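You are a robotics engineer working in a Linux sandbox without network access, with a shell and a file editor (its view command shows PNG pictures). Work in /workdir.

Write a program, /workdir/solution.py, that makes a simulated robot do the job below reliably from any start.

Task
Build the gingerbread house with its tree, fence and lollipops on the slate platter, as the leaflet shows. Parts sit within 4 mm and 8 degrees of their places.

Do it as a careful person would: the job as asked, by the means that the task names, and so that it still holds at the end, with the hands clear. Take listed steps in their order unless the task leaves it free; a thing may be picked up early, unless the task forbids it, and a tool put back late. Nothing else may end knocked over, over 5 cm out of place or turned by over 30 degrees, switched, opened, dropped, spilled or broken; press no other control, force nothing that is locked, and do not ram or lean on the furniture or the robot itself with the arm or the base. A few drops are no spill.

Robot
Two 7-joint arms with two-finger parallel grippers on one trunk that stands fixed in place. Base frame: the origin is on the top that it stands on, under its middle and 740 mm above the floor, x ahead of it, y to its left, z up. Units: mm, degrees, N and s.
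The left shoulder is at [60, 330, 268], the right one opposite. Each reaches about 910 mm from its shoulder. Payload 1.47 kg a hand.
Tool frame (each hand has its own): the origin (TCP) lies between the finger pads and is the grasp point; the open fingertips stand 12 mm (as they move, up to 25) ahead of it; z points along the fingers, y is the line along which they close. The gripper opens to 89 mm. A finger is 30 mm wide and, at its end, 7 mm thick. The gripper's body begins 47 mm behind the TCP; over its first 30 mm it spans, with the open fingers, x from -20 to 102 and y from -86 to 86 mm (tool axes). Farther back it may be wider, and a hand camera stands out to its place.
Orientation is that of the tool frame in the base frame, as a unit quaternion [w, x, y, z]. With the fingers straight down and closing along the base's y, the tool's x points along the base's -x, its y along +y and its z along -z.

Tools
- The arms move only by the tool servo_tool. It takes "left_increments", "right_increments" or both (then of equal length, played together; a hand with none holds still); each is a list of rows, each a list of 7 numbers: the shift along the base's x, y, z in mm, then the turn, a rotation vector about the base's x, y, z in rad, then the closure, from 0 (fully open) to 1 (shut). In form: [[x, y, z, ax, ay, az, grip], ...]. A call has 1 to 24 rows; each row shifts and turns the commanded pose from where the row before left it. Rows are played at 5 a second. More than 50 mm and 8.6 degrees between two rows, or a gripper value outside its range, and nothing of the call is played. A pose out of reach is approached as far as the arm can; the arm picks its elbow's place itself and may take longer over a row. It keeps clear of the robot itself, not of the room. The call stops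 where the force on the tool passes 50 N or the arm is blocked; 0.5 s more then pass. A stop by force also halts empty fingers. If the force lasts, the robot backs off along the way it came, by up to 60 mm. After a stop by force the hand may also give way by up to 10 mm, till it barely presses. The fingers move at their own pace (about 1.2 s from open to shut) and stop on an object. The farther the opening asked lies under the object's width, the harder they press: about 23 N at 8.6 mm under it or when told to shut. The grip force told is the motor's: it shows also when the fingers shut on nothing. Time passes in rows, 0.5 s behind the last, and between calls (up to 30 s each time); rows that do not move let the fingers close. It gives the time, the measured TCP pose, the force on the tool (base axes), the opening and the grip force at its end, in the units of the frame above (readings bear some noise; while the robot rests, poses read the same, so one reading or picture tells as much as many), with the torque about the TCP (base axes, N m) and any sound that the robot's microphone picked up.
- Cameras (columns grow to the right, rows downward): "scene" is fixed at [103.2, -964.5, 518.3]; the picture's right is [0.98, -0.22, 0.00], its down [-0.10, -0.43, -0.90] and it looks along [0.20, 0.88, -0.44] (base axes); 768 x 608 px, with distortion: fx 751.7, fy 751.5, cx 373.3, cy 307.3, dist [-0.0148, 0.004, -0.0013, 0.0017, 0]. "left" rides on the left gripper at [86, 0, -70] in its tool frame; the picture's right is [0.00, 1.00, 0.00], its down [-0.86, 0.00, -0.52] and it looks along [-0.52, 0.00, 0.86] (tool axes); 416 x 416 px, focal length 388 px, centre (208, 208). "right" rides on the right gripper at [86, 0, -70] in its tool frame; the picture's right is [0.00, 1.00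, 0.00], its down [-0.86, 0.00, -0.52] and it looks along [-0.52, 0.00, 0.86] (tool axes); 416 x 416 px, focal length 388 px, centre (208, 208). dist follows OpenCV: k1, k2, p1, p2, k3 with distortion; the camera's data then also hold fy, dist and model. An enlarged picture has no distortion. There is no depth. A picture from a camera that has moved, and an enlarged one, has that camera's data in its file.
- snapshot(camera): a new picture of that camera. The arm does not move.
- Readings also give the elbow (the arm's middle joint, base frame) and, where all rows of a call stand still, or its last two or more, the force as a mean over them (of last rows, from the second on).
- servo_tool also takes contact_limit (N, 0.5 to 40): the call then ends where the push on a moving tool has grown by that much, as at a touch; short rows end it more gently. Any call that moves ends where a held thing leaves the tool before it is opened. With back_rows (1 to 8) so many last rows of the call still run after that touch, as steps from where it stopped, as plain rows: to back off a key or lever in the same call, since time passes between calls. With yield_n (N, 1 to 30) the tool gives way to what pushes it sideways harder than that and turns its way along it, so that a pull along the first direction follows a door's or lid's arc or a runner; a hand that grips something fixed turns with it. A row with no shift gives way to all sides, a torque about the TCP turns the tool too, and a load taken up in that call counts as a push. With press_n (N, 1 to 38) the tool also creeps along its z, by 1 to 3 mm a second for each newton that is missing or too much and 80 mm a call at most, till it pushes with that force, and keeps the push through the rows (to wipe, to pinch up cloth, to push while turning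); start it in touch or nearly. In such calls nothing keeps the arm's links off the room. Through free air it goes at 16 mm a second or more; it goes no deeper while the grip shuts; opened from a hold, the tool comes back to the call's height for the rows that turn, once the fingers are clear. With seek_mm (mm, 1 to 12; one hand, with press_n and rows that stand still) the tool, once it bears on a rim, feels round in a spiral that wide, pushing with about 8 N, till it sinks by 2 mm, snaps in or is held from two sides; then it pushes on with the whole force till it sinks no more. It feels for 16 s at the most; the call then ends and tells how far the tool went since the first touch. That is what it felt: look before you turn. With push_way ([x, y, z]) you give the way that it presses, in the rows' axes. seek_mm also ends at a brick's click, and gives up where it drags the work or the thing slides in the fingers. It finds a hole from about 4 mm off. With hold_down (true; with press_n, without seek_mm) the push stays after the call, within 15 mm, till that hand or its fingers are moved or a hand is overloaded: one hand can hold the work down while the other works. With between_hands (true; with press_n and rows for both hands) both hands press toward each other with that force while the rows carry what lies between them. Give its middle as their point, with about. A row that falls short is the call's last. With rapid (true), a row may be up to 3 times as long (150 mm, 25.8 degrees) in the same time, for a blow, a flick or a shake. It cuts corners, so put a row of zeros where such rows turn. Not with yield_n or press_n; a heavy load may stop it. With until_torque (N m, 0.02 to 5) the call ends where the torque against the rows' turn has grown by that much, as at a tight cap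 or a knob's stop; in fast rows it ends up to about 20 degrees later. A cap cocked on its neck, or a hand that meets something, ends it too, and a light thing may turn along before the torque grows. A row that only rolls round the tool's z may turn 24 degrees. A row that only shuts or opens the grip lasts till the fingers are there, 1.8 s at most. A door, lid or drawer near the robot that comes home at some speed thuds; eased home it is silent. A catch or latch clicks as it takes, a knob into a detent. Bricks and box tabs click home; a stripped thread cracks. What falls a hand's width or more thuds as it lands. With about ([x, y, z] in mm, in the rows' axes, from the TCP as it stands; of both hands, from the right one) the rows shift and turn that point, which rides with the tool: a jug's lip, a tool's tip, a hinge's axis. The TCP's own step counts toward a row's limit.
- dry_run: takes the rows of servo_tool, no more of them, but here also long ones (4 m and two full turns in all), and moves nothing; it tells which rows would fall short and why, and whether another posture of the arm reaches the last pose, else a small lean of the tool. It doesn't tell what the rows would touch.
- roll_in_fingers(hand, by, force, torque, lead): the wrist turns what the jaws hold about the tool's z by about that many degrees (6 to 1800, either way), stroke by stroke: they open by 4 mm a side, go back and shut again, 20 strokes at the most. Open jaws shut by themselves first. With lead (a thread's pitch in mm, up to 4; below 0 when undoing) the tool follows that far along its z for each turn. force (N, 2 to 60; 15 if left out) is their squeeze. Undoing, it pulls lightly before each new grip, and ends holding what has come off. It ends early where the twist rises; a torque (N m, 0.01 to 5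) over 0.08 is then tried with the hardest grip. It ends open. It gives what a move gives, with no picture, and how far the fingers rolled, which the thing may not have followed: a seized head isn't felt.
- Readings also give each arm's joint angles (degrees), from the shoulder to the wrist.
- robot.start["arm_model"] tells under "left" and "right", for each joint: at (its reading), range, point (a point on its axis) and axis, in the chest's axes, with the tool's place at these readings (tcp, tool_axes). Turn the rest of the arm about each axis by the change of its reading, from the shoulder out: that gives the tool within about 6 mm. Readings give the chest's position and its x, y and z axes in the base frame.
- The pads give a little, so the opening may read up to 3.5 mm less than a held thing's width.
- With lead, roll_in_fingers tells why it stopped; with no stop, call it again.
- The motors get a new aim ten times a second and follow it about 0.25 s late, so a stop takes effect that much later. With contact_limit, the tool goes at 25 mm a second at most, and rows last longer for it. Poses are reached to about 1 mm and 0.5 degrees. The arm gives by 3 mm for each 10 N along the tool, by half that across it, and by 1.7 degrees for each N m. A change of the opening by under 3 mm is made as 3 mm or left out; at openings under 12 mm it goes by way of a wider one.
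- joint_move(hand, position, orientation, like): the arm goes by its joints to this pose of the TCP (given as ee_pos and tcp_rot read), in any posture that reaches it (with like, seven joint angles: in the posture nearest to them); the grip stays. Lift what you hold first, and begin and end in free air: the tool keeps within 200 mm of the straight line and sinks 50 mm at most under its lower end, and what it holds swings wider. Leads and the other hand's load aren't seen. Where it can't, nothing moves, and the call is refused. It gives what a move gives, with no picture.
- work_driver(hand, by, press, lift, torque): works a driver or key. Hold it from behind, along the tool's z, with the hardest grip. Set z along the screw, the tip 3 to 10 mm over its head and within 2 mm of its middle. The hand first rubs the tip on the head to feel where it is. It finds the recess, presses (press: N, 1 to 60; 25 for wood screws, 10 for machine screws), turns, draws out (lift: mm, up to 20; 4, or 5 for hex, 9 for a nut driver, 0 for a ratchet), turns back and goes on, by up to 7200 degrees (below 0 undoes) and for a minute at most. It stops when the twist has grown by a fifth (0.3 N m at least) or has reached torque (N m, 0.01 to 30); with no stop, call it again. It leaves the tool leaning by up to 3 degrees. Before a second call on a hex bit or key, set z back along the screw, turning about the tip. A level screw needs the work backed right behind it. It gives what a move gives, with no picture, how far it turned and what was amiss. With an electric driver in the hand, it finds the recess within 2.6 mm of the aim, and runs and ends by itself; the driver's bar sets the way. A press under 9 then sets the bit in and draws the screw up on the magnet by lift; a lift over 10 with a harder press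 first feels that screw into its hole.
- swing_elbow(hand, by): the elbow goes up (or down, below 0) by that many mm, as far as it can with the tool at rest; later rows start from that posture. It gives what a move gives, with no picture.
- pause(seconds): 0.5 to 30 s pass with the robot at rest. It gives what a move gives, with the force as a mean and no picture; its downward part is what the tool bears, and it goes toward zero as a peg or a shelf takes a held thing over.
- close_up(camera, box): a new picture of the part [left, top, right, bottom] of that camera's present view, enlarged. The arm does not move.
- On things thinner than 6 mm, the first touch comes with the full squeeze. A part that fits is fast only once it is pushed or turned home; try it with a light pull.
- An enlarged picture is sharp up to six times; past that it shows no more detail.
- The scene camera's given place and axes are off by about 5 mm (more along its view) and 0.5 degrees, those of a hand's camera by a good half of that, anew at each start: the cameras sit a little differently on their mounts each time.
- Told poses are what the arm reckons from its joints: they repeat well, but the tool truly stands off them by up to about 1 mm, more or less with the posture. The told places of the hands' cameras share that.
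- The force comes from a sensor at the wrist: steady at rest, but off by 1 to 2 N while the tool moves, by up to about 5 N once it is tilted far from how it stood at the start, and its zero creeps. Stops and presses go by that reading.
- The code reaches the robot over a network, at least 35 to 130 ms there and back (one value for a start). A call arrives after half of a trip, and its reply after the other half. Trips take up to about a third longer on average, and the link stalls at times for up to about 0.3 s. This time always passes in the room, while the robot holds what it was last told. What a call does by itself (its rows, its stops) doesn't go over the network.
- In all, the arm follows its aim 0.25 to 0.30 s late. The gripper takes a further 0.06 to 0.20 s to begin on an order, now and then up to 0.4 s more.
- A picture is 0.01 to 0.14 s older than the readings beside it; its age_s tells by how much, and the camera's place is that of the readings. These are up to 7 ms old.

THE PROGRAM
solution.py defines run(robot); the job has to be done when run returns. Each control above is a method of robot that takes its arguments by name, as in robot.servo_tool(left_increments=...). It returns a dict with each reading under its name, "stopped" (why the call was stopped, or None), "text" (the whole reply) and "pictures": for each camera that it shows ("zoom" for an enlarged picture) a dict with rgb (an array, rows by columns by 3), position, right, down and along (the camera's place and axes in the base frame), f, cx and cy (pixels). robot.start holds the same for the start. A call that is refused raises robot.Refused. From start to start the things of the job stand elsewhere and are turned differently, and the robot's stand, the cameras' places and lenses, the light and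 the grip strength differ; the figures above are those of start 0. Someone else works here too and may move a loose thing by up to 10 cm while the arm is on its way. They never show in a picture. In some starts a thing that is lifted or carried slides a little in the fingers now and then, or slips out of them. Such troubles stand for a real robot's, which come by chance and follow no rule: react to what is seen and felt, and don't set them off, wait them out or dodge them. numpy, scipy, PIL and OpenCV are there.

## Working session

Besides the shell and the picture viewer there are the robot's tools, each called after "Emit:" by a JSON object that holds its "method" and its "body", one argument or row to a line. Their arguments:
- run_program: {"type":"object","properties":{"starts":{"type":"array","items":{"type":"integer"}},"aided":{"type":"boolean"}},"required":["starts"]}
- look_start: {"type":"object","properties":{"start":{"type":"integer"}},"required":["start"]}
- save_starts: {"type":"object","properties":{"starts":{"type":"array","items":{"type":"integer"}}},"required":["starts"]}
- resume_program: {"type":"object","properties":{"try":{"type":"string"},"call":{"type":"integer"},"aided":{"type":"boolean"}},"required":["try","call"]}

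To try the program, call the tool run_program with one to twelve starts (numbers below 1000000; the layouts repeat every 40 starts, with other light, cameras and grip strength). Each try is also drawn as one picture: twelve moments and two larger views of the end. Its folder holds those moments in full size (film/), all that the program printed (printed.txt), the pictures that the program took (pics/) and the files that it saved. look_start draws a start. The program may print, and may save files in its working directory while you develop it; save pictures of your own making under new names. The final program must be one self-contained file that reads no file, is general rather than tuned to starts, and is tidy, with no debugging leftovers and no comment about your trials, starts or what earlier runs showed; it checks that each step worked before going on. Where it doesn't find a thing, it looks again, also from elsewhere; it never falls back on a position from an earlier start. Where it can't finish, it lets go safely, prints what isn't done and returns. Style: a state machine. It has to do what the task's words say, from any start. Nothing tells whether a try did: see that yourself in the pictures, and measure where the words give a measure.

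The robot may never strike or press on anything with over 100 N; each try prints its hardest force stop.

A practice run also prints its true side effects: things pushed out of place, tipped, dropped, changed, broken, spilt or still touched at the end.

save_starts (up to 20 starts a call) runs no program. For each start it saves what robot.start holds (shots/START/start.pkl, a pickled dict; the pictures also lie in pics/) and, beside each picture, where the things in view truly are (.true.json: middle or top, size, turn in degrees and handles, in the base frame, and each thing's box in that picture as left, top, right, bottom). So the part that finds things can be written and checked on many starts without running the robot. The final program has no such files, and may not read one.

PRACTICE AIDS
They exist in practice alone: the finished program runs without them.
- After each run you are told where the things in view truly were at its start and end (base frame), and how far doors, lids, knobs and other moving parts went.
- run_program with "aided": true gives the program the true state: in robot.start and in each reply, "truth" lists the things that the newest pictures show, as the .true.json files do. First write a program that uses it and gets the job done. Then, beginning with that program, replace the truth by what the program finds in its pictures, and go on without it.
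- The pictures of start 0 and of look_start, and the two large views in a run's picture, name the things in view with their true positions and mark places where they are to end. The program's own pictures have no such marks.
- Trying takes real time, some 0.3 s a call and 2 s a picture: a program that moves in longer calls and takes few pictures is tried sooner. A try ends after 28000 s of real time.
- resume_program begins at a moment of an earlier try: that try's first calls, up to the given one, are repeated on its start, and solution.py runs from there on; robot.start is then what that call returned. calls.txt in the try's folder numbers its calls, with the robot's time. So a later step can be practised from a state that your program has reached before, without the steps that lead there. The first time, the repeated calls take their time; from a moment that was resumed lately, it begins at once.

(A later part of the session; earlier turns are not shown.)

```bash
cd /workdir/dev; cat src/04_scene.py; cat t74.py; grep -n "rest\b" src/02_parts.py src/10_stock.py src/08_find.py | head -30
```

```text
# ----------------------------------------------------------------------------- the room


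class Thing:
    """Something on the table, with the pose it was last seen at. It moves with its base, if it has one."""

    def __init__(self, kind, pose, base=None, model=None):
        self.kind, self.model, self.base = kind, model or MODELS[kind], base
        self.pose = pose
        self.step = None    # the step that it serves, once it is in its place
        self.fumbles = 0    # how often a hand went for it in vain where it is now
        self.upset = base is None    # whether it may be the other way up than it is thought to be

    @property
    def pose(self):
        return self.offset if self.base is None else self.base.pose @ self.offset

    @pose.setter
    def pose(self, pose):
        self.offset = pose if self.base is None else inverse(self.base.pose) @ pose

    def ride(self, base):
        pose, self.base = self.pose, base
        self.pose = pose

    @property
    def middle(self):
        return apply(self.pose, (self.model.low + self.model.high) / 2)

    def distance(self, points):
        """Signed distance of points from the thing; from far away, that from its bounds."""
        p = apply(inverse(self.pose), points)
        d = np.linalg.norm(np.maximum(np.maximum(self.model.low - p, p - self.model.high), 0), axis=-1)
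        near = d < 90
        if near.any():
            d[near] = self.model.distance(p[near])
        return d


def covered(part, things):
    """Whether a part that is in its place rests on this one."""
    points = apply(part.pose, np.vstack(list(part.model.edges.values()))[:, :3])
    path = np.vstack([points + height * Z for height in (4, 7, 12)])
    return any(thing.distance(path).min() < -1.5 for thing in things if thing.step and thing is not part)


def clashes(part, things):
    """Whether a part would be sunk into the table, the platter, a rack or another part."""
    body, sunk = apply(part.pose, part.model.filling(200)), False
    for thing in things:
        sunk |= thing.kind in ("platter", *PACKING, *KIT) and thing.distance(body) < -1.5
    return np.mean(sunk) > 0.06 or lowest(place_spheres(part.pose, part.model.spheres())) < -3


def fingers(tool, opening):
    return [Thing("finger", tool @ turn(Z, a) @ shift(0, opening / 2, tip_reach(opening))) for a in (0, 180)]


ROOM = {"x": (-150, 700), "y": (-800, 510), "z": (0, 900)}
TRAVEL_MARGIN = 20.0
JOINT_LEVERS = np.array([1, 1, 0.8, 0.8, 0.5, 0.5, 0.2])


def room_gap(spheres, things):
    """For each sphere, the gap to the table, the room's bounds and the things."""
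    low, high = np.array(list(ROOM.values()), float).T
    centres = spheres[..., :3]
    d = np.minimum(centres - low, high - centres).min(-1)
    for thing in things:
        d = np.minimum(d, thing.distance(centres))
    return d - spheres[..., 3]


def hand_slack(tool, opening, things):
    """How much room the hand has beyond what it needs: little at the fingers, more behind."""
    d = room_gap(place_spheres(tool, hand_spheres(opening)), things)
    return d[:FINGER_SPHERES].min() - 0.3, d[FINGER_SPHERES:].min() - 4


def arm_gap(arm, postures, load, things, others):
    """At each posture, how much room the links have, and the arm beyond what the robot keeps from itself."""
    body, hand = arm.spheres(postures, load)
    links = room_gap(body[:, 2:], things).min(1) - 10
    root = np.concatenate([np.tile(arm.column, (len(postures), 1, 1)), body[:, :4]], axis=1)
    own = np.minimum(sphere_gap(hand, root) - 26, sphere_gap(body[:, 10:], root) - 31)
    other = np.minimum(sphere_gap(hand, others) - 45, sphere_gap(body, others) - 45)
    return np.min([links, own, other], axis=0)


def plan_reach(arm, tools, opening, things, others):
    """The cost and first posture of a straight run through tool poses, or None."""
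    stops = [tools[0]]
    for a, b in zip(tools, tools[1:]):
        count = int(np.ceil(max(gap(a, b)[0] / 25, gap(a, b)[1] / 10, 1)))
        stops += [blend(a, b, (i + 1) / count) for i in range(count)]
    fingers = body = 20.0
    for tool in stops[::-1]:
        slack = hand_slack(tool, opening, things)
        fingers, body = min(fingers, slack[0]), min(body, slack[1])
        if min(fingers, body) < 0:
            return None
    load = hand_spheres(opening)
    options = arm.postures(tools[-1])
    options = options[np.argsort(arm.awkwardness(options))]
    options = options[arm.awkwardness(options) < 9][::4][:40]
    if not len(options):
        return None
    room = arm_gap(arm, options, load, things, others)
    costs = np.where(room < 0, np.inf, arm.reluctance(options) + 2 * np.maximum(1 - room / 20, 0))
    if not np.isfinite(costs.min()):
        return None
    chain = [options[np.argmin(costs)]]
    for tool in stops[-2::-1]:
        chain.append(arm.follow(chain[-1], tool))
        if chain[-1] is None:
            return None
    chain = np.array(chain)
    if arm_gap(arm, chain, load, things, others).min() < 0:
        return None
    return max(costs.min(), arm.reluctance(chain).max()) + 1.5 * (1 - body / 20), chain[-1]


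def plan_route(arm, goal, things, others, detour=0):
    """Postures that lead clear of everything from where the arm is to the goal, or None.

    Each detour above 1 gives another, roundabout route.
    """
    start, load = arm.joints, arm.load()

    def gaps(postures):
        """The room from the things, from the robot itself and from the floor that the hand is to stay over."""
        hand = arm.spheres(postures, load)[1]
        rooms = [room_gap(hand, things).min(1), arm_gap(arm, postures, load, things, others) + 15,
                 TRAVEL_MARGIN + 0.3 * (lowest(hand) - arm.floor)]
        return np.column_stack(rooms), hand[:, 0, :3]

    end_gaps, ends = gaps(np.array([start, goal]))

    def advance(a, b):
        """The postures from a toward b that are clear. The margins may shrink toward the route's ends, to what there is."""
        postures = np.linspace(a, b, int(np.abs(b - a).max() / 2.5) + 2)
        for first in range(0, len(postures), 12):
            least, tips = gaps(postures[first:first + 12])
            allowed = end_gaps - 2 + 0.12 * np.linalg.norm(tips[:, None] - ends, axis=-1)[..., None]
            blocked = (least < np.minimum(allowed.min(1), TRAVEL_MARGIN)).any(1)
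            if blocked.any():
                return postures[:first + np.argmax(blocked)]
        return postures

    def clear(a, b):
        return np.allclose([a, *advance(a, b)][-1], b)

    def grow(tree, aim):
        """Leads the nearest branch of a tree toward an aim, and tells the branch."""
        branch = tree[np.argmin(np.linalg.norm((np.array([b[-1] for b in tree]) - aim) * JOINT_LEVERS, axis=1))]
        postures = advance(branch[-1], aim)
        arrived = np.allclose(postures[-1:], aim) and len(postures) > 0
        if arrived or len(postures) > 3:
            branch = branch + [postures[-1 if arrived else -2]]
            tree.append(branch)
        return branch

    def shortened(route):
        if detour > 1:
            return route[1:]
        kept, i = [], 0
        while i < len(route) - 1:
            i = next(j for j in range(len(route) - 1, i, -1) if j == i + 1 or clear(route[i], route[j]))
            kept.append(route[i])
        return kept

    if end_gaps[1, :2].min() < 0:
        return None
    if detour < 2 and clear(start, goal):
        return [goal]
    tools = [arm.tool_at(q) for q in (start, goal)]
    for height in min(tool[2, 3] for tool in tools) + np.array([25, 50, 75, 100, 135, 180, 240] * (detour < 2)):
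        vias = [arm.follow(q, moved(tool, max(height - tool[2, 3], 0) * Z)) for q, tool in zip((start, goal), tools)]
        if all(q is not None for q in vias) and clear(*vias) and clear(start, vias[0]) and clear(vias[1], goal):
            return shortened([start, *vias, goal])
    random = np.random.default_rng([detour, len(arm.shunned)])
    trees = [[[start]], [[goal]]]
    for number, boldness in enumerate(np.linspace(1, 2, 900)):
        aim = start + (goal - start) * random.uniform() + boldness * random.normal(size=7) * (30, 20, 10, 25, 20, 25, 25)
        aim = np.clip(aim - (0, 12, 0, 0, 0, -10, 0), arm.limits[:, 0] + 10, arm.limits[:, 1] - 10)
        aim[3] = max(aim[3], 45)
        way = 1 if number % 2 else -1
        first = grow(trees[::way][0], aim)
        second = grow(trees[::way][1], first[-1])
        if np.allclose(first[-1], second[-1]):
            return shortened((first + second[-2::-1])[::way])
    return None


def plan_high_routes(arm, goal, things, others):
    """Yields the tool poses along routes by the joints."""
    for route in filter(None, (plan_route(arm, goal, things, others, detour) for detour in range(3))):
        yield [arm.tool_at(q) for a, b in zip([arm.joints, *route], route)
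               for q in np.linspace(a, b, int(np.abs(b - a).max() / 6) + 2)[1:]]


def plan_low_routes(arm, goal, things, others):
    """Yields clear routes (tool poses) to a posture's tool pose; the lower one keeps the held part, the sooner."""
    load, start, end = arm.load(), arm.tool, arm.tool_at(goal)
    across = np.cross(Z, unit((end - start)[:3, 3] * (X + Y)))
    routes = []
    for bulge, (first, last) in itertools.product((0, -45, 45, -100, 100), ((0, 1), (0.5, 1), (0, 0.5))):
        count = int(max((gap(start, end)[0] + abs(bulge)) / 18, np.abs(goal - arm.joints).max() / (last - first) / 9)) + 3
        shares = np.linspace(0, 1, count)[:, None]
        turned = np.clip((shares - first) / (last - first), 0, 1)
        tools = arm.links(arm.joints + turned * (goal - arm.joints))[6] @ arm.rest
        tools[:, :3, 3] = (start[:3, 3] + shares * (end - start)[:3, 3] + bulge * np.sin(np.pi * shares) * across) * (X + Y)
        spheres = np.array([place_spheres(tool, load) for tool in tools])
        heights = np.maximum(TRAVEL_MARGIN - lowest(spheres), arm.floor - lowest(spheres[:, FINGER_SPHERES + 8:HAND_SPHERES]))
        blocked = np.arange(count)
        while len(blocked) and heights.max() < 300:
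            lack = TRAVEL_MARGIN - 1 - room_gap(spheres[blocked] + heights[blocked, None, None] * (0, 0, 1, 0), things).min(1)
            blocked = blocked[lack > 0]
            heights[blocked] += np.maximum(lack[lack > 0], 5)
        if not len(blocked):
            tools[:, 2, 3] = np.max([heights[np.clip(np.arange(count) + i, 0, count - 1)] for i in (-1, 0, 1)], axis=0)
            falls = tools[:, 2, 3] + lowest(spheres[:, HAND_SPHERES:])
            routes.append((falls.mean() + 0.7 * count, [*tools[1:], end]))
    for _, tools in sorted(routes, key=lambda route: route[0]):
        chain = list(itertools.accumulate(tools, lambda q, tool: q if q is None else arm.follow(q, tool), initial=arm.joints))
        if chain[-1] is not None and arm_gap(arm, np.array(chain[1:]), load, things, others).min() > 0:
            yield tools
from t31 import *
np.set_printoptions(precision=1,suppress=True,linewidth=200)
B,D=from_log('050_start102',68); T=B.table; rig=B.rig; things=T.obstacles(); part=T.of('candy stick')[0]
print(part.middle,part.pose[:3,2],T.of('stick rest')[0].pose[:3,3])
landings=[Landing('candy stick',B.goal(B.step)@l,14,T.platter) for l in likenesses('candy stick')]
rest=[t for t in things if t is not part]
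for g in grasps(part):
    tool=part.pose@g.tool
    print(round(g.cost,1),tool[:3,2],'x',tool[:3,0],np.array(hand_slack(tool,g.opening,[t for t in things if t.kind!='clutter'])),[(lambda p:p and round(p[0],1))(plan_pick(rig,a,part,g,things)) for a in rig.arms.values()],[sum(bool(plan_place(rig,a,g,l,rest)) for l in landings) for a in rig.arms.values()])
import json,glob
for f in glob.glob('/workdir/shots/0/pics/*scene.true.json'):
    d=json.load(open(f)); d=d if isinstance(d,list) else d.get('things',d)
    print([t for t in d if 'stick' in t['name']])
ims=[]
for i in (68,73,82):
    v=mkview(D,i,rig); th=[Thing(k,p) for k,p,s in D['log'][i]['things']]; ims.append(draw(v,[],th,1.2,str(i)))
sheet(ims,3)
src/02_parts.py:210:    "stick rest": Model(Block((0, 0, 3), (80, 26, 6)), *[Block((x, 0, 6), (10, 26, 12)) for x in (-30, 30)]),
src/10_stock.py:70:        self.rig.rest()
src/10_stock.py:163:        """Seeks the missing parts where they may lie level: on the table, the candy stick also on its rest."""
src/10_stock.py:167:            if found and kind == "candy stick" and found[0].pose[2, 3] > 9 and not self.of("stick rest"):
src/10_stock.py:169:                self.things.append(Thing("stick rest", shift(*pose[:2, 3]) @ turn(Z, bearing(pose[:3, 2]))))
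src/10_stock.py:187:        """Fits a part that is thought to be at rest where it was. Tells the Fit; a poor one changes nothing."""
src/10_stock.py:209:            rest = [thing for thing in self.things if base not in (thing, thing.base)]
src/10_stock.py:210:            found = find(views, [platter_pattern() if base is self.platter else rack_pattern(base.kind, riders)], rest)
src/10_stock.py:244:            nearest = np.argsort(np.linalg.norm(seeds - self.platter.middle, axis=1))
src/10_stock.py:245:            for spot in spread_out(seeds[nearest], 120)[:5]:
src/08_find.py:238:    """The match and a part in whatever pose it came to rest in within a region; the part may be None."""
```

```bash
cd /workdir/dev; cat src/02_parts.py | sed -n 1,274p; PYTHONPATH=. python3 t74.py
```

```text
# ----------------------------------------------------------------------------- solids
# A solid gives distance(points), negative inside, and its edges. An edge sample is a row of
# centre, tangent, mean normal, cosine of the normals' spread and the radius it is rounded by.


def edge(centre, tangent, normal, spread, radius):
    return [*centre, *unit(tangent), *unit(normal), np.cos(np.radians(spread)), radius]


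def along_line(a, b, step):
    count = max(1, int(round(np.linalg.norm(b - a) / step)))
    return [a + (b - a) * (i + 0.5) / count for i in range(count)]


class Block:
    """A box with rounded edges; a ball or a rod where the rounding takes up its size."""

    def __init__(self, centre, size, radius=0.0, colour=None):
        self.centre, self.radius, self.colour = np.array(centre, float), radius, colour
        self.core = np.maximum(np.array(size) / 2 - radius, 0)
        self.bounds = [self.centre - self.core - radius, self.centre + self.core + radius]

    def distance(self, points):
        d = np.abs(points - self.centre) - self.core
        return np.linalg.norm(np.maximum(d, 0), axis=-1) + np.minimum(d.max(-1), 0) - self.radius

    def edges(self):
        rows = []
        for i in np.flatnonzero(self.core > 0.5):
            t, u, v = np.roll(np.eye(3), -i, axis=0)
            for su, sv in itertools.product((-1, 1), repeat=2):
                middle = self.centre + self.core * (su * u + sv * v)
                for c in along_line(middle - self.core * t, middle + self.core * t, 2.5):
                    rows.append(edge(c, t, su * u + sv * v, 45, self.radius))
        if not self.core.any():
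            for t in np.random.default_rng(0).normal(size=(30, 3)):
                rows.append(edge(self.centre, t, Z, 180, self.radius))
        return rows


class Turned:
    """A solid of revolution about z, given by (height, radius) pairs from below."""

    def __init__(self, profile, colour=None, place=np.eye(4)):
        self.heights, self.radii = np.array(profile, float).T
        self.colour, self.place = colour, place
        sides = (-self.radii.max(), self.radii.max())
        self.bounds = apply(place, list(itertools.product(sides, sides, self.heights)))

    def distance(self, points):
        p = apply(inverse(self.place), points)
        across = np.hypot(p[..., 0], p[..., 1]) - np.interp(p[..., 2], self.heights, self.radii)
        up = np.maximum(self.heights[0] - p[..., 2], p[..., 2] - self.heights[-1])
        inside = np.minimum(np.maximum(across, up), 0)
        return np.hypot(np.maximum(across, 0), np.maximum(up, 0)) + inside

    def edges(self):
        rows = []
        turning = self.place[:3, :3]
        for c in along_line(self.heights[0] * Z, self.heights[-1] * Z, 2.0):
            radius = np.interp(c[2], self.heights, self.radii)
            rows.append(edge(apply(self.place, c), turning @ Z, Z, 180, radius))
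        slopes = [-90, *np.degrees(np.arctan2(-np.diff(self.radii), np.diff(self.heights))), 90]
        for height, radius, below, above in zip(self.heights, self.radii, slopes, slopes[1:]):
            slope = np.radians(below + above) / 2
            for out in map(heading, range(0, 360, 40 if radius < 4 else 20)):
                rows.append(edge(apply(self.place, radius * out + height * Z), turning @ np.cross(Z, out),
                                 turning @ (out * np.cos(slope) + Z * np.sin(slope)), (above - below) / 2, 0))
        return rows


class Footprint:
    """The marked cells of a plane grid."""

    def __init__(self, marked, low, cell):
        self.low, self.high, self.cell = low, low + cell * (np.array(marked.shape[::-1]) - 1), cell
        self.field = cell * (cv2.distanceTransform(1 - marked, cv2.DIST_L2, 5) - cv2.distanceTransform(marked, cv2.DIST_L2, 5))

    def distance(self, points, over, border=0.0):
        """From the prism on the cells and a border round them, for points that lie so far over its nearer face."""
        near = np.clip(points, self.low, self.high)
        cell = ((near - self.low) / self.cell + 0.5).astype(int)
        flat = self.field[cell[..., 1], cell[..., 0]] + np.hypot(*np.moveaxis(points - near, -1, 0)) - border
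        return np.hypot(np.maximum(flat, 0), np.maximum(over, 0)) + np.minimum(np.maximum(flat, over), 0)


class Clutter:
    """Unknown things that stand on a footprint on the table."""

    HEIGHT, colour = 46.0, None

    def __init__(self, footprint):
        self.footprint, self.bounds = footprint, [(*footprint.low, 0), (*footprint.high, self.HEIGHT)]

    def distance(self, points):
        return self.footprint.distance(points[..., :2], points[..., 2] - self.HEIGHT, 12)


class Biscuit:
    """A flat shape in the x-z plane, given by the half of its outline on the +x side."""

    HALF_THICKNESS, BEVEL, CELL, BORDER = 3.0, 0.7, 0.25, 12.0
    colour = "biscuit"

    def __init__(self, half):
        self.outline = np.array(half + [(-x, z) for x, z in half[::-1] if x > 0], float)
        self.bounds = [(x, y, z) for x, z in self.outline for y in (-self.HALF_THICKNESS, self.HALF_THICKNESS)]
        low = self.outline.min(0) - self.BORDER
        columns, rows = np.round((self.outline.max(0) + self.BORDER - low) / self.CELL).astype(int) + 1
        inside = np.zeros((rows, columns), np.uint8)
        cv2.fillPoly(inside, [np.round((self.outline - low) / self.CELL).astype(np.int32)], 1)
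        self.footprint = Footprint(inside, low, self.CELL)

    def distance(self, points):
        return self.footprint.distance(points[..., ::2], np.abs(points[..., 1]) - self.HALF_THICKNESS)

    def edges(self):
        corners = np.insert(self.outline, 1, 0, axis=1)
        ways = unit(np.roll(corners, -1, axis=0) - corners)
        outs = np.cross(Y, ways)
        depth = self.HALF_THICKNESS - self.BEVEL
        rows = []
        for i, (a, t, out) in enumerate(zip(corners, ways, outs)):
            for c in along_line(a, corners[(i + 1) % len(corners)], 2.5):
                for side in (-Y, Y):
                    rows.append(edge(c - self.BEVEL * out + depth * side, t, out + side, 45, self.BEVEL))
            if dot(ways[i - 1], out) > 0.1:
                middle, spread = unit(out + outs[i - 1]), angle_between(out, outs[i - 1]) / 2
                c = a - middle * self.BEVEL / np.cos(np.radians(min(spread, 60)))
                rows += [edge(c + y * Y, Y, middle, spread, self.BEVEL) for y in (-1.5, 0, 1.5)]
        return rows


class Model:
    """The solids of one thing in its own frame."""

    def __init__(self, *solids):
        self.solids = solids
        bounds = np.vstack([solid.bounds for solid in solids])
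        self.low, self.high = bounds.min(0), bounds.max(0)
        self.edges = {}
        for solid in solids:
            if solid.colour:
                self.edges[solid.colour] = np.array([*self.edges.get(solid.colour, []), *solid.edges()])
        self.is_biscuit = "biscuit" in self.edges
        self.colour = "biscuit" if self.is_biscuit else "candy"    # of a part of the kit

    def distance(self, points):
        return np.min([solid.distance(points) for solid in self.solids], axis=0)

    def filling(self, count):
        """Points spread through the solids of a part's colour."""
        points = np.random.default_rng(0).uniform(self.low, self.high, (12 * count, 3))
        inside = np.min([solid.distance(points) for solid in self.solids if solid.colour == self.colour], axis=0) < 0
        return points[inside][:count]

    def spheres(self):
        """Spheres (x, y, z, radius) that trace the thing while it is carried."""
        rows = np.vstack(list(self.edges.values()))
        rows = rows[::max(1, len(rows) // 60)]
        return np.column_stack([rows[:, :3], rows[:, 10]])


# ----------------------------------------------------------------------------- the things

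SLATE_TOP = 12.0
RACK_FLOOR = 8.0
RACK_PITCH = 38.0
ROOF_PITCH = 35.0
BALL_RADIUS = 9.5
STEM_LENGTH = 42.5
HOUSE = np.array([18.0, 45.0, SLATE_TOP])
TREE = np.array([35.0, -78.4, SLATE_TOP])
FENCE = np.array([-52.1, -75.2, SLATE_TOP])
MOUNDS = [np.array([-64.0, y, SLATE_TOP]) for y in (85.0, 5.0)]
MOUND_HEIGHT = 12.0


def icing():
    """The piped beads: a channel and two end stops for each biscuit that stands on the slate."""
    def bead(at, dx, dy, size_x, size_y):
        return Block(at + (dx, dy, 3.2), (size_x, size_y, 6.9), 3.0, "icing")

    beads = []
    for s in (-1, 1):
        for wall in (HOUSE + 36 * Y, HOUSE - 36 * Y):
            beads += [bead(wall, 0, 6.7 * s, 54.5, 6.9), bead(wall, 54.0 * s, 0, 6.9, 14.3)]
        beads += [bead(FENCE, 6.7 * s, 0, 6.9, 60.4), bead(FENCE, 0, 39.0 * s, 14.3, 6.9)]
        beads += [bead(TREE, 6.7 * s, y, 6.9, 16.1) for y in (-16, 16)]
        beads.append(bead(TREE, 0, 32.0 * s, 14.3, 6.9))
    return beads


def rack(channels, *others):
    rails = [Block((RACK_PITCH * (1.5 - i) + 7 * s, 0, 12.5), (6, 114, 9)) for i in range(channels) for s in (-1, 1)]
    return Model(Block((0, 0, RACK_FLOOR / 2), (145, 124, RACK_FLOOR), 0.5, "wood"), *rails, *others)


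GABLE = [(30.6, 0), (32.4, 4), (32.4, 29), (39.6, 29), (39.6, 4), (41.4, 0), (50, 0), (50, 37),
         (51.3, 42), (59.2, 53.3), (54.2, 56.9), (49.9, 52.3), (0, 87)]
BRANCHES = [(28, 0), (28, 8), (18, 24), (22.5, 24), (13, 43), (16.7, 43)]
STRIPES = [-50, *np.linspace(-44.55, 44.55, 12), 50]
GUMDROP = Turned([(3, 8), (13, 7.8), (18, 4.5)], "gumdrop", turn(X, -90))

MODELS = {
    "platter": Model(Block((0, 0, SLATE_TOP / 2), (170.6, 250.6, SLATE_TOP), 1.5, "slate"), *icing(),
                     *[Turned([(0, 11.2), (7, 10.5), (MOUND_HEIGHT, 7.5)], "icing", shift(*m)) for m in MOUNDS]),
    "wall rack": rack(4),
    "garden rack": rack(3, *[Turned([(RACK_FLOOR, 9), (23.5, 9)], None, shift(-57, y)) for y in (-30, 30)]),
    "stick rest": Model(Block((0, 0, 3), (80, 26, 6)), *[Block((x, 0, 6), (10, 26, 12)) for x in (-30, 30)]),
    "wall": Model(Biscuit([(50, 0), (50, 56), (41.4, 56), (39.6, 52), (39.6, 27), (32.4, 27), (32.4, 52),
                           (30.6, 56)])),
    "door gable": Model(Biscuit([(6, 36.5), (11, 28.4), (11, 0)] + GABLE)),
    "back gable": Model(Biscuit(GABLE)),
    "forked tree": Model(Biscuit(BRANCHES + [(9.4, 58), (5.5, 58), (3.7, 54), (3.7, 29)])),
    "pointed tree": Model(Biscuit([(3.7, 31), (3.7, 4), (5.5, 0)] + BRANCHES + [(1.6, 74)])),
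    "fence": Model(Biscuit([(35, 0), (35, 28), (28, 35), (21, 28), (14, 35), (7, 28), (0, 35)])),
    "roof": Model(Biscuit([(54, -29.5), (54, 29.5)]), GUMDROP),
    "candy stick": Model(*[Turned([(a, 6), (b, 6)], colour)
                           for a, b, colour in zip(STRIPES, STRIPES[1:], itertools.cycle(("white", "candy")))]),
    "lollipop": Model(Block((0, 0, 0), [2 * BALL_RADIUS] * 3, BALL_RADIUS, "candy"),
                      Turned([(-STEM_LENGTH, 1.0), (2 - STEM_LENGTH, 2.25), (-BALL_RADIUS, 2.25)], "white")),
    "leaflet": Model(Block((0, 0, 163), (2, 420, 326), 0.0, "paper")),
    "trunk": Model(Turned([(0, 57), (85, 57)]), Block((-28, 0, 97), (196, 52, 28)),
                   Turned([(0, 20), (900, 20)], None, shift(-10, 0, 105) @ turn(Y, -17))),
    "arm foot": Model(Turned([(0, 64), (12, 64)])),
    "finger": Model(Block((0, 3.6, -23), (31, 8, 47)), Block((0, 9, -36), (20, 10, 48))),
}


def roof_place(side):
    """The roof panel on the left (1) or right (-1) slope, its eave near the gables' hooks."""
    return shift(*(HOUSE + 87 * Z)) @ turn(X, -side * ROOF_PITCH) @ shift(0, side * 31.0, 3) @ turn(X, 90)


ACROSS = turn(Z, 90)
FLIPS = [np.eye(4), turn(Z, 180)]


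def look_alikes(kind):
    """The turns, the first of them none, that leave a part's outline nearly as it is."""
    if kind in ("wall", "fence"):
        return [np.eye(4), shift(z=MODELS[kind].high[2]) @ turn(Y, 180)]
    return FLIPS if kind == "roof" else [np.eye(4)]


# How the kit is packed: the biscuits of each rack, channel by channel.
PACKING = {"wall rack": ["back gable", "door gable", "wall", "wall"],
           "garden rack": ["pointed tree", "forked tree", "fence"]}
CHANNELS = [shift(RACK_PITCH * (1.5 - i), 0, RACK_FLOOR) @ ACROSS for i in range(4)]


class Step:
    """A step of the leaflet: a kind of part, its pose on the platter and the height it is let down from."""

    def __init__(self, name, kind, pose, height):
        self.name, self.kind, self.pose, self.height = name, kind, pose, height


STEPS = [
    Step("right wall", "wall", shift(*(HOUSE - 36 * Y)), 13),
    Step("left wall", "wall", shift(*(HOUSE + 36 * Y)), 13),
    Step("back gable", "back gable", shift(*(HOUSE + 36 * X)) @ ACROSS, 63),
    Step("door gable", "door gable", shift(*(HOUSE - 36 * X)) @ ACROSS, 63),
    Step("left roof", "roof", roof_place(1), 14),
    Step("right roof", "roof", roof_place(-1), 14),
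    Step("candy stick", "candy stick", shift(*(HOUSE + 94.5 * Z)) @ turn(Y, 90), 14),
    Step("forked tree", "forked tree", shift(*TREE) @ ACROSS, 13),
    Step("pointed tree", "pointed tree", shift(*TREE), 65),
    Step("fence", "fence", shift(*FENCE) @ ACROSS, 13),
    Step("left lollipop", "lollipop", shift(*(MOUNDS[0] + STEM_LENGTH * Z)), 19),
    Step("right lollipop", "lollipop", shift(*(MOUNDS[1] + STEM_LENGTH * Z)), 19),
]
KIT = collections.Counter(step.kind for step in STEPS)Traceback (most recent call last):
  File "/workdir/dev/t74.py", line 1, in <module>
    from t31 import *
  File "/workdir/dev/t31.py", line 1, in <module>
    from lib import *
  File "/workdir/dev/lib.py", line 12, in <module>
    import cv2
ModuleNotFoundError: No module named 'cv2'
```

```bash
cd /workdir/dev; cat src/03_arm.py; cat t31.py
```

```text
# ----------------------------------------------------------------------------- the arms

FULL_OPENING = 89.0
TALLEST_THING = 110.0
POINTING_DOWN = turn(Y, 180)
CAMERA_MOUNT = shift(86, 0, -70) @ turn(Y, -31.2) @ turn(Z, 90)


def tip_reach(opening):
    """How far the fingertips stand ahead of the TCP."""
    return np.sqrt(55.0 ** 2 - (opening / 2 - 8.5) ** 2) - 30.05


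def hand_spheres(opening):
    """Spheres (x, y, z, radius) in the tool frame that fill the hand; the fingers come first."""
    half, tip = opening / 2, tip_reach(opening)
    rows = []
    for s in (-1, 1):
        rows += [(x, s * (half + 3.5), tip - z, 3.5) for x in (-11.5, -4, 4, 11.5) for z in (3.5, 10.5)]
        rows += [(x, s * (half + 6.5), tip - z, 6.5) for x in (-8.5, 0, 8.5) for z in (18, 28, 38)]
    for s in (-1, 1):
        rows += [(x, s * (half + y), tip - z, 8) for x in (-7, 7) for y, z in ((10, 45), (24, 60))]
        rows += [(0, s * (0.8 * half + 43), -45 - 0.4 * half, 12)]
        rows += [(0, s * 27, -67, 26), (0, s * 22, -100, 31), (0, s * 12, -132, 38)]
    rows += [(0, 0, -67, 26), (0, 0, -170, 43), (0, 0, -210, 43), (0, 0, -250, 45)]
    rows += [(-46, 0, -103, 25), (62, 0, -107, 10), (93, 0, -82, 23)]
    return np.array(rows, float)


FINGER_SPHERES, HAND_SPHERES = 34, len(hand_spheres(FULL_OPENING))


def place_spheres(pose, spheres):
    return np.column_stack([apply(pose, spheres[:, :3]), spheres[:, 3]])


def lowest(spheres):
    return (spheres[..., 2] - spheres[..., 3]).min(-1)


def sphere_gap(a, b):
    """The least gap between two sets of spheres, for each leading index of a."""
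    d = np.linalg.norm(a[..., :, None, :3] - b[..., None, :, :3], axis=-1)
    return (d - a[..., :, None, 3] - b[..., None, :, 3]).min((-1, -2))


class Arm:
    """Kinematics and state of one arm."""

    def __init__(self, start, side):
        model = start["arm_model"][side]
        chest = frame(np.array(start["chest axes"]).T, start["chest position"])
        self.side = side
        self.zero = np.array(model["at"], float)
        self.limits = np.array(model["range"], float)
        self.limits[1, 0] = -75            # the upper arm is not to lean far back
        self.limits[5, 0] = 8              # nor the wrist to straighten and flip over
        self.points = apply(chest, model["point"])
        self.axes = unit(np.array(model["axis"]) @ chest[:3, :3].T)
        self.rest = chest @ frame(Rotation.from_matrix(np.array(model["tool_axes"]).T).as_matrix(), model["tcp"])
        self.shoulder = self.points[0]
        shoulder, _, top, elbow, wrist = self.points[:5]
        back = self.axes[4] * np.sign(dot(self.axes[4], elbow - wrist))
        self.body = [(1, shoulder + s * 40 * self.axes[1], 54) for s in (-1, 1)]
        self.body += [(2, shoulder + (top - shoulder) * k, 56) for k in (0.25, 0.5, 0.75)]
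        self.body += [(2, elbow + s * 35 * self.axes[3], 54) for s in (-1, 1)]
        self.body += [(3, wrist + back * d, r) for d, r in ((310, 52), (240, 50), (170, 46), (100, 46))]
        self.body += [(4, wrist + s * 25 * self.axes[5], 46) for s in (-1, 1)]
        self.column = np.array([(*shoulder[:2], z, 54) for z in range(0, 270, 30)], float)
        self.correction = np.eye(4)        # the true camera in the frame of the told one
        self.calibrated = False
        self.cast = np.zeros(3)            # what the camera and the light add to all shades
        self.closure = 0.0
        self.floor = TALLEST_THING + 20    # the hand travels over this height, where it can
        self.shunned = []                  # postures that led to trouble
        self.held = None                   # the thing in the fingers
        self.grip = None                   # and its pose in the tool frame
        self.read(start)

    def read(self, reply):
        w, x, y, z = reply[self.side + "_tcp_rot"]
        self.tool = frame(Rotation.from_quat([x, y, z, w]).as_matrix(), reply[self.side + "_ee_pos"])
        self.joints = np.array(reply[self.side + "_joint angles"], float)
        self.opening = float(np.clip(reply[self.side + "_width"], 0, FULL_OPENING))
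        self.squeeze = reply[self.side + "_finger_force"]
        if self.held is not None:
            self.held.pose = self.tool @ self.grip

    def hold(self, thing):
        """Notes that a thing is in the fingers, at its present pose."""
        thing.ride(None)
        self.held, self.grip = thing, inverse(self.tool) @ thing.pose

    def pads(self):
        """The tool's axes between the ends of the finger pads."""
        return self.tool @ shift(z=tip_reach(self.opening) - 8)

    def links(self, postures):
        """How each of the seven links is displaced from the model's posture."""
        pose, out = np.tile(np.eye(4), (len(postures), 1, 1)), []
        for i in range(7):
            step = np.tile(np.eye(4), (len(postures), 1, 1))
            step[:, :3, :3] = spin(self.axes[i], np.radians(postures[:, i] - self.zero[i]))
            step[:, :3, 3] = self.points[i] - step[:, :3, :3] @ self.points[i]
            pose = pose @ step
            out.append(pose)
        return out

    def tool_at(self, posture):
        return self.links(posture[None])[6][0] @ self.rest

    def spheres(self, postures, hand):
        """The links' spheres and the given spheres of the tool frame, at each posture."""
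        links = self.links(postures)
        body = np.stack([links[i] @ np.append(p, 1) for i, p, _ in self.body], axis=1)
        body[..., 3] = [r for _, _, r in self.body]
        tools = links[6] @ self.rest
        centres = hand[:, :3] @ tools[:, :3, :3].transpose(0, 2, 1) + tools[:, None, :3, 3]
        radii = np.broadcast_to(hand[:, 3:], (len(postures), len(hand), 1))
        return body, np.concatenate([centres, radii], axis=-1)

    def load(self):
        """The spheres of the hand and of what it holds, in the tool frame."""
        spheres = hand_spheres(self.opening)
        if self.held is None:
            return spheres
        return np.vstack([spheres, place_spheres(self.grip, self.held.model.spheres())])

    def volume(self, load=np.zeros((0, 4)), posture=None):
        """The spheres of the whole arm, with the given ones of the tool frame."""
        body, hand = self.spheres((self.joints if posture is None else posture)[None], load)
        return np.vstack([self.column, body[0], hand[0]])

    def astray(self, posture):
        """How far any part of the arm is from where it would be in a posture."""
        now, then = (self.volume(hand_spheres(FULL_OPENING), q) for q in (self.joints, posture))
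        return np.linalg.norm(now - then, axis=1).max()

    def postures(self, tool):
        """All postures that reach a tool pose, for last-joint angles a degree apart."""
        a, s, w0, e0 = self.axes, self.shoulder, self.points[4], self.points[3]
        last = np.arange(self.limits[6, 0] + 5, self.limits[6, 1] - 4)
        whole = tool @ inverse(self.rest)
        wrist_turn = whole[:3, :3] @ spin(a[6], -np.radians(last - self.zero[6]))
        reach = wrist_turn @ (w0 - self.points[6]) + apply(whole, self.points[6]) - s
        upper, fore = s - e0, w0 - e0
        cosine = (dot(upper, upper) + dot(fore, fore) - dot(reach, reach)) \
            / (2 * np.linalg.norm(upper) * np.linalg.norm(fore))
        inner = angle_about(a[3], upper, fore)
        bend = np.sign(inner) * np.arccos(np.clip(cosine, -1, 1)) - inner
        elbow_turn = spin(a[3], bend)
        u0, f0 = unit(elbow_turn @ fore - upper), elbow_turn @ a[4]
        u, sixth = unit(reach), wrist_turn @ a[5]
        cone = dot(u0, f0)[:, None]
        across = sixth - dot(sixth, u)[:, None] * u
        share = -cone * dot(sixth, u)[:, None] / np.maximum(np.linalg.norm(across, axis=1, keepdims=True), 1e-9)
        remainder = 1 - cone ** 2 - share ** 2
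        possible = (np.abs(cosine) < 0.96) & (remainder[:, 0] > 0)

        def basis(first, second):
            third = unit(np.cross(first, second))
            return np.stack([first, np.cross(third, first), third], axis=-1)

        found = []
        for side, flip in itertools.product((-1, 1), repeat=2):
            f = cone * u + share * unit(across) + side * np.sqrt(np.abs(remainder)) * np.cross(u, unit(across))
            arm_turn = basis(u, f) @ basis(u0, f0).transpose(0, 2, 1)
            third = arm_turn @ a[2]
            second = flip * unit(np.cross(a[0], third))
            first = angle_about(a[0], a[1], second)
            change = [first, angle_about(second, spin(a[0], first) @ a[2], third),
                      angle_about(third, second, arm_turn @ a[1]), bend,
                      angle_about(f, arm_turn @ elbow_turn @ a[5], sixth),
                      angle_about(sixth, f, wrist_turn @ a[6]) - angle_about(a[5], a[4], a[6])]
            q = np.column_stack([np.degrees(change).T + self.zero[:6], last])
            middle = self.limits.mean(1)
            found.append(((q - middle + 180) % 360 - 180 + middle)[possible])
        q = np.vstack(found)
        return q[((q > self.limits[:, 0] + 3) & (q < self.limits[:, 1] - 3)).all(1)]

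    def follow(self, posture, tool):
        """The posture that the arm comes to from this one at a nearby tool pose, or None."""
        for _ in range(12):
            links = np.array(self.links(posture[None]))[:, 0]
            now = links[6] @ self.rest
            error = np.concatenate([(tool - now)[:3, 3] / 300, rotation_vector(now, tool)])
            if np.abs(error).max() < 1e-3:
                return posture if (np.abs(posture - self.limits.mean(1)) < np.ptp(self.limits, axis=1) / 2 - 2).all() else None
            axes = dot(links[:, :3, :3], self.axes[:, None])
            points = dot(links[:, :3, :3], self.points[:, None]) + links[:, :3, 3]
            effect = np.hstack([np.cross(axes, now[:3, 3] - points) / 300, axes])
            step = effect @ np.linalg.solve(effect.T @ effect + 2e-3 * np.eye(6), error)
            posture = posture + np.degrees(step) * min(1, 0.3 / np.abs(step).max())
        return None

    def awkwardness(self, q):
        """Small for an arm with its elbow up and its joints well within their ranges."""
        spare = np.minimum(q - self.limits[:, 0], self.limits[:, 1] - q)
        spare[:, 3] = np.minimum(2 * spare[:, 3], q[:, 3] - 35)
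        return ((np.maximum(25 - spare, 0) / 15) ** 2).sum(1) + (q[:, 2] / 70) ** 2 + (q[:, 4] / 110) ** 2 \
            + (q[:, 1] * np.sin(np.radians(q[:, 2])) / 35) ** 2

    def reluctance(self, q):
        """The cost of postures: their awkwardness, and more where the joints or the hand stand as they did at a trouble."""
        cost = self.awkwardness(q)
        if self.shunned:
            marks = hand_spheres(FULL_OPENING)[[0, -4, -1]]
            hands, former = (self.spheres(np.array(postures), marks)[1] for postures in (q, self.shunned))
            cost += 2 * (np.abs(q[:, None] - self.shunned).max(-1) < 12).sum(1)
            cost += 2 * (np.abs(hands[:, None] - former).max((-1, -2)) < 20).sum(1)
        return cost
from lib import *
import lib,time
def from_log(run,i):
    D=load(run)
    class R: start=D['start']
    B=Builder(R); l=D['log'][i]; T=B.table; T.things=[Thing(k,p) for k,p,s in l['things']]; T.unseen=[]; T.clutter=clutter_from(l['clutter'])
    for t,(k,p,s) in zip(T.things,l['things']):
        t.step=next((x for x in STEPS if x.name==s),None)
    for k,a in B.rig.arms.items(): a.floor=66; a.joints=l['joints'][k]; a.tool=l['tools'][k]; a.opening=l['openings'][k]; a.correction=l['corr'][k]; a.cast=l['cast'][k]; a.calibrated=True
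    B.step=next((x for x in STEPS if l['name'].endswith(x.name)),None)
    return B,D
if __name__=='__main__':
    np.set_printoptions(precision=2,suppress=True,linewidth=200)
    B,D=from_log('036_start2',82); T=B.table; rig=B.rig; things=T.obstacles()
    part=[t for t in T.of('roof') if not t.step][0]; print(part.pose)
    for i in (64,74,78,82,86): print(i,[(s,np.round(misfit(Thing(k,p),B.goal(next(x for x in STEPS if x.name=='left wall'))),1)) for k,p,s in D['log'][i]['things'] if k=='wall'])
    opts=loose_grasps(part); print(len(opts),len(edge_grasps(part)))
    for g in edge_grasps(part):
        tool=part.pose@g.tool
        print(round(g.cost,2),round(g.width),tool[:3,3],np.round(hand_slack(tool,g.opening,things),1),[bool(plan_pick(rig,a,part,g,things)) for a in rig.arms.values()])
```

```bash
cd /workdir/dev; echo $PYTHONPATH; python3 t74.py
```

```text
[ 201.4 -340.4   11.9] [-0.1 -1.   0. ] [ 201.4 -340.4    0. ]
0.0 [-0. -0. -1.] x [ 0.1  1.  -0. ] [ 3.2 29.5] [None, None] [2, 2]
0.0 [-0. -0. -1.] x [-0.1 -1.   0. ] [ 3.2 29.5] [None, None] [2, 2]
1.2 [ 0.2 -0.  -1. ] x [ 0.1  1.  -0. ] [ 0.9 29.3] [None, None] [2, 4]
1.2 [ 0.2 -0.  -1. ] x [-0.1 -1.   0. ] [ 0.9 29.3] [None, None] [2, 4]
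1.2 [-0.2  0.  -1. ] x [ 0.1  1.  -0. ] [ 0.9 29.3] [None, None] [2, 4]
1.2 [-0.2  0.  -1. ] x [-0.1 -1.   0. ] [ 0.9 29.3] [None, None] [2, 4]
1.7 [-0.  -0.3 -0.9] x [ 0.1  0.9 -0.3] [ 1.7 27.2] [None, None] [1, 2]
1.7 [-0.  -0.3 -0.9] x [-0.1 -0.9  0.3] [ 1.7 27.2] [None, None] [1, 2]
2.9 [ 0.1 -0.4 -0.9] x [ 0.1  0.9 -0.3] [-0.1 26.6] [None, None] [2, 2]
2.9 [ 0.1 -0.4 -0.9] x [-0.1 -0.9  0.3] [-0.1 26.6] [None, None] [2, 1]
2.9 [-0.2 -0.3 -0.9] x [ 0.1  0.9 -0.3] [-0.1 26.6] [None, None] [1, 2]
2.9 [-0.2 -0.3 -0.9] x [-0.1 -0.9  0.3] [-0.1 26.6] [None, None] [1, 2]
1.7 [ 0.   0.3 -0.9] x [0.1 0.9 0.3] [ 1.7 27.2] [None, None] [1, 2]
1.7 [ 0.   0.3 -0.9] x [-0.1 -0.9 -0.3] [ 1.7 27.2] [None, None] [1, 2]
2.9 [ 0.2  0.3 -0.9] x [0.1 0.9 0.3] [-0.1 26.6] [None, None] [1, 2]
2.9 [ 0.2  0.3 -0.9] x [-0.1 -0.9 -0.3] [-0.1 26.6] [None, None] [1, 2]
2.9 [-0.1  0.4 -0.9] x [0.1 0.9 0.3] [-0.1 26.6] [None, None] [2, 1]
2.9 [-0.1  0.4 -0.9] x [-0.1 -0.9 -0.3] [-0.1 26.6] [None, None] [2, 2]
[{'name': 'striped candy stick', 'centre': [215.0, -131.0, 12.0], 'size': [12.0, 100.0, 12.0], 'yaw': -21.0, 'tilt': 0, 'foot_top_z': [6.0, 18.0], 'box': [304, 353, 329, 399]}, {'name': 'stick rest', 'centre': [215.0, -131.0, 6.0], 'size': [80.0, 26.0, 12.0], 'yaw': -111.0, 'tilt': 0, 'foot_top_z': [0.0, 12.0], 'box': [301, 361, 333, 400]}]
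```

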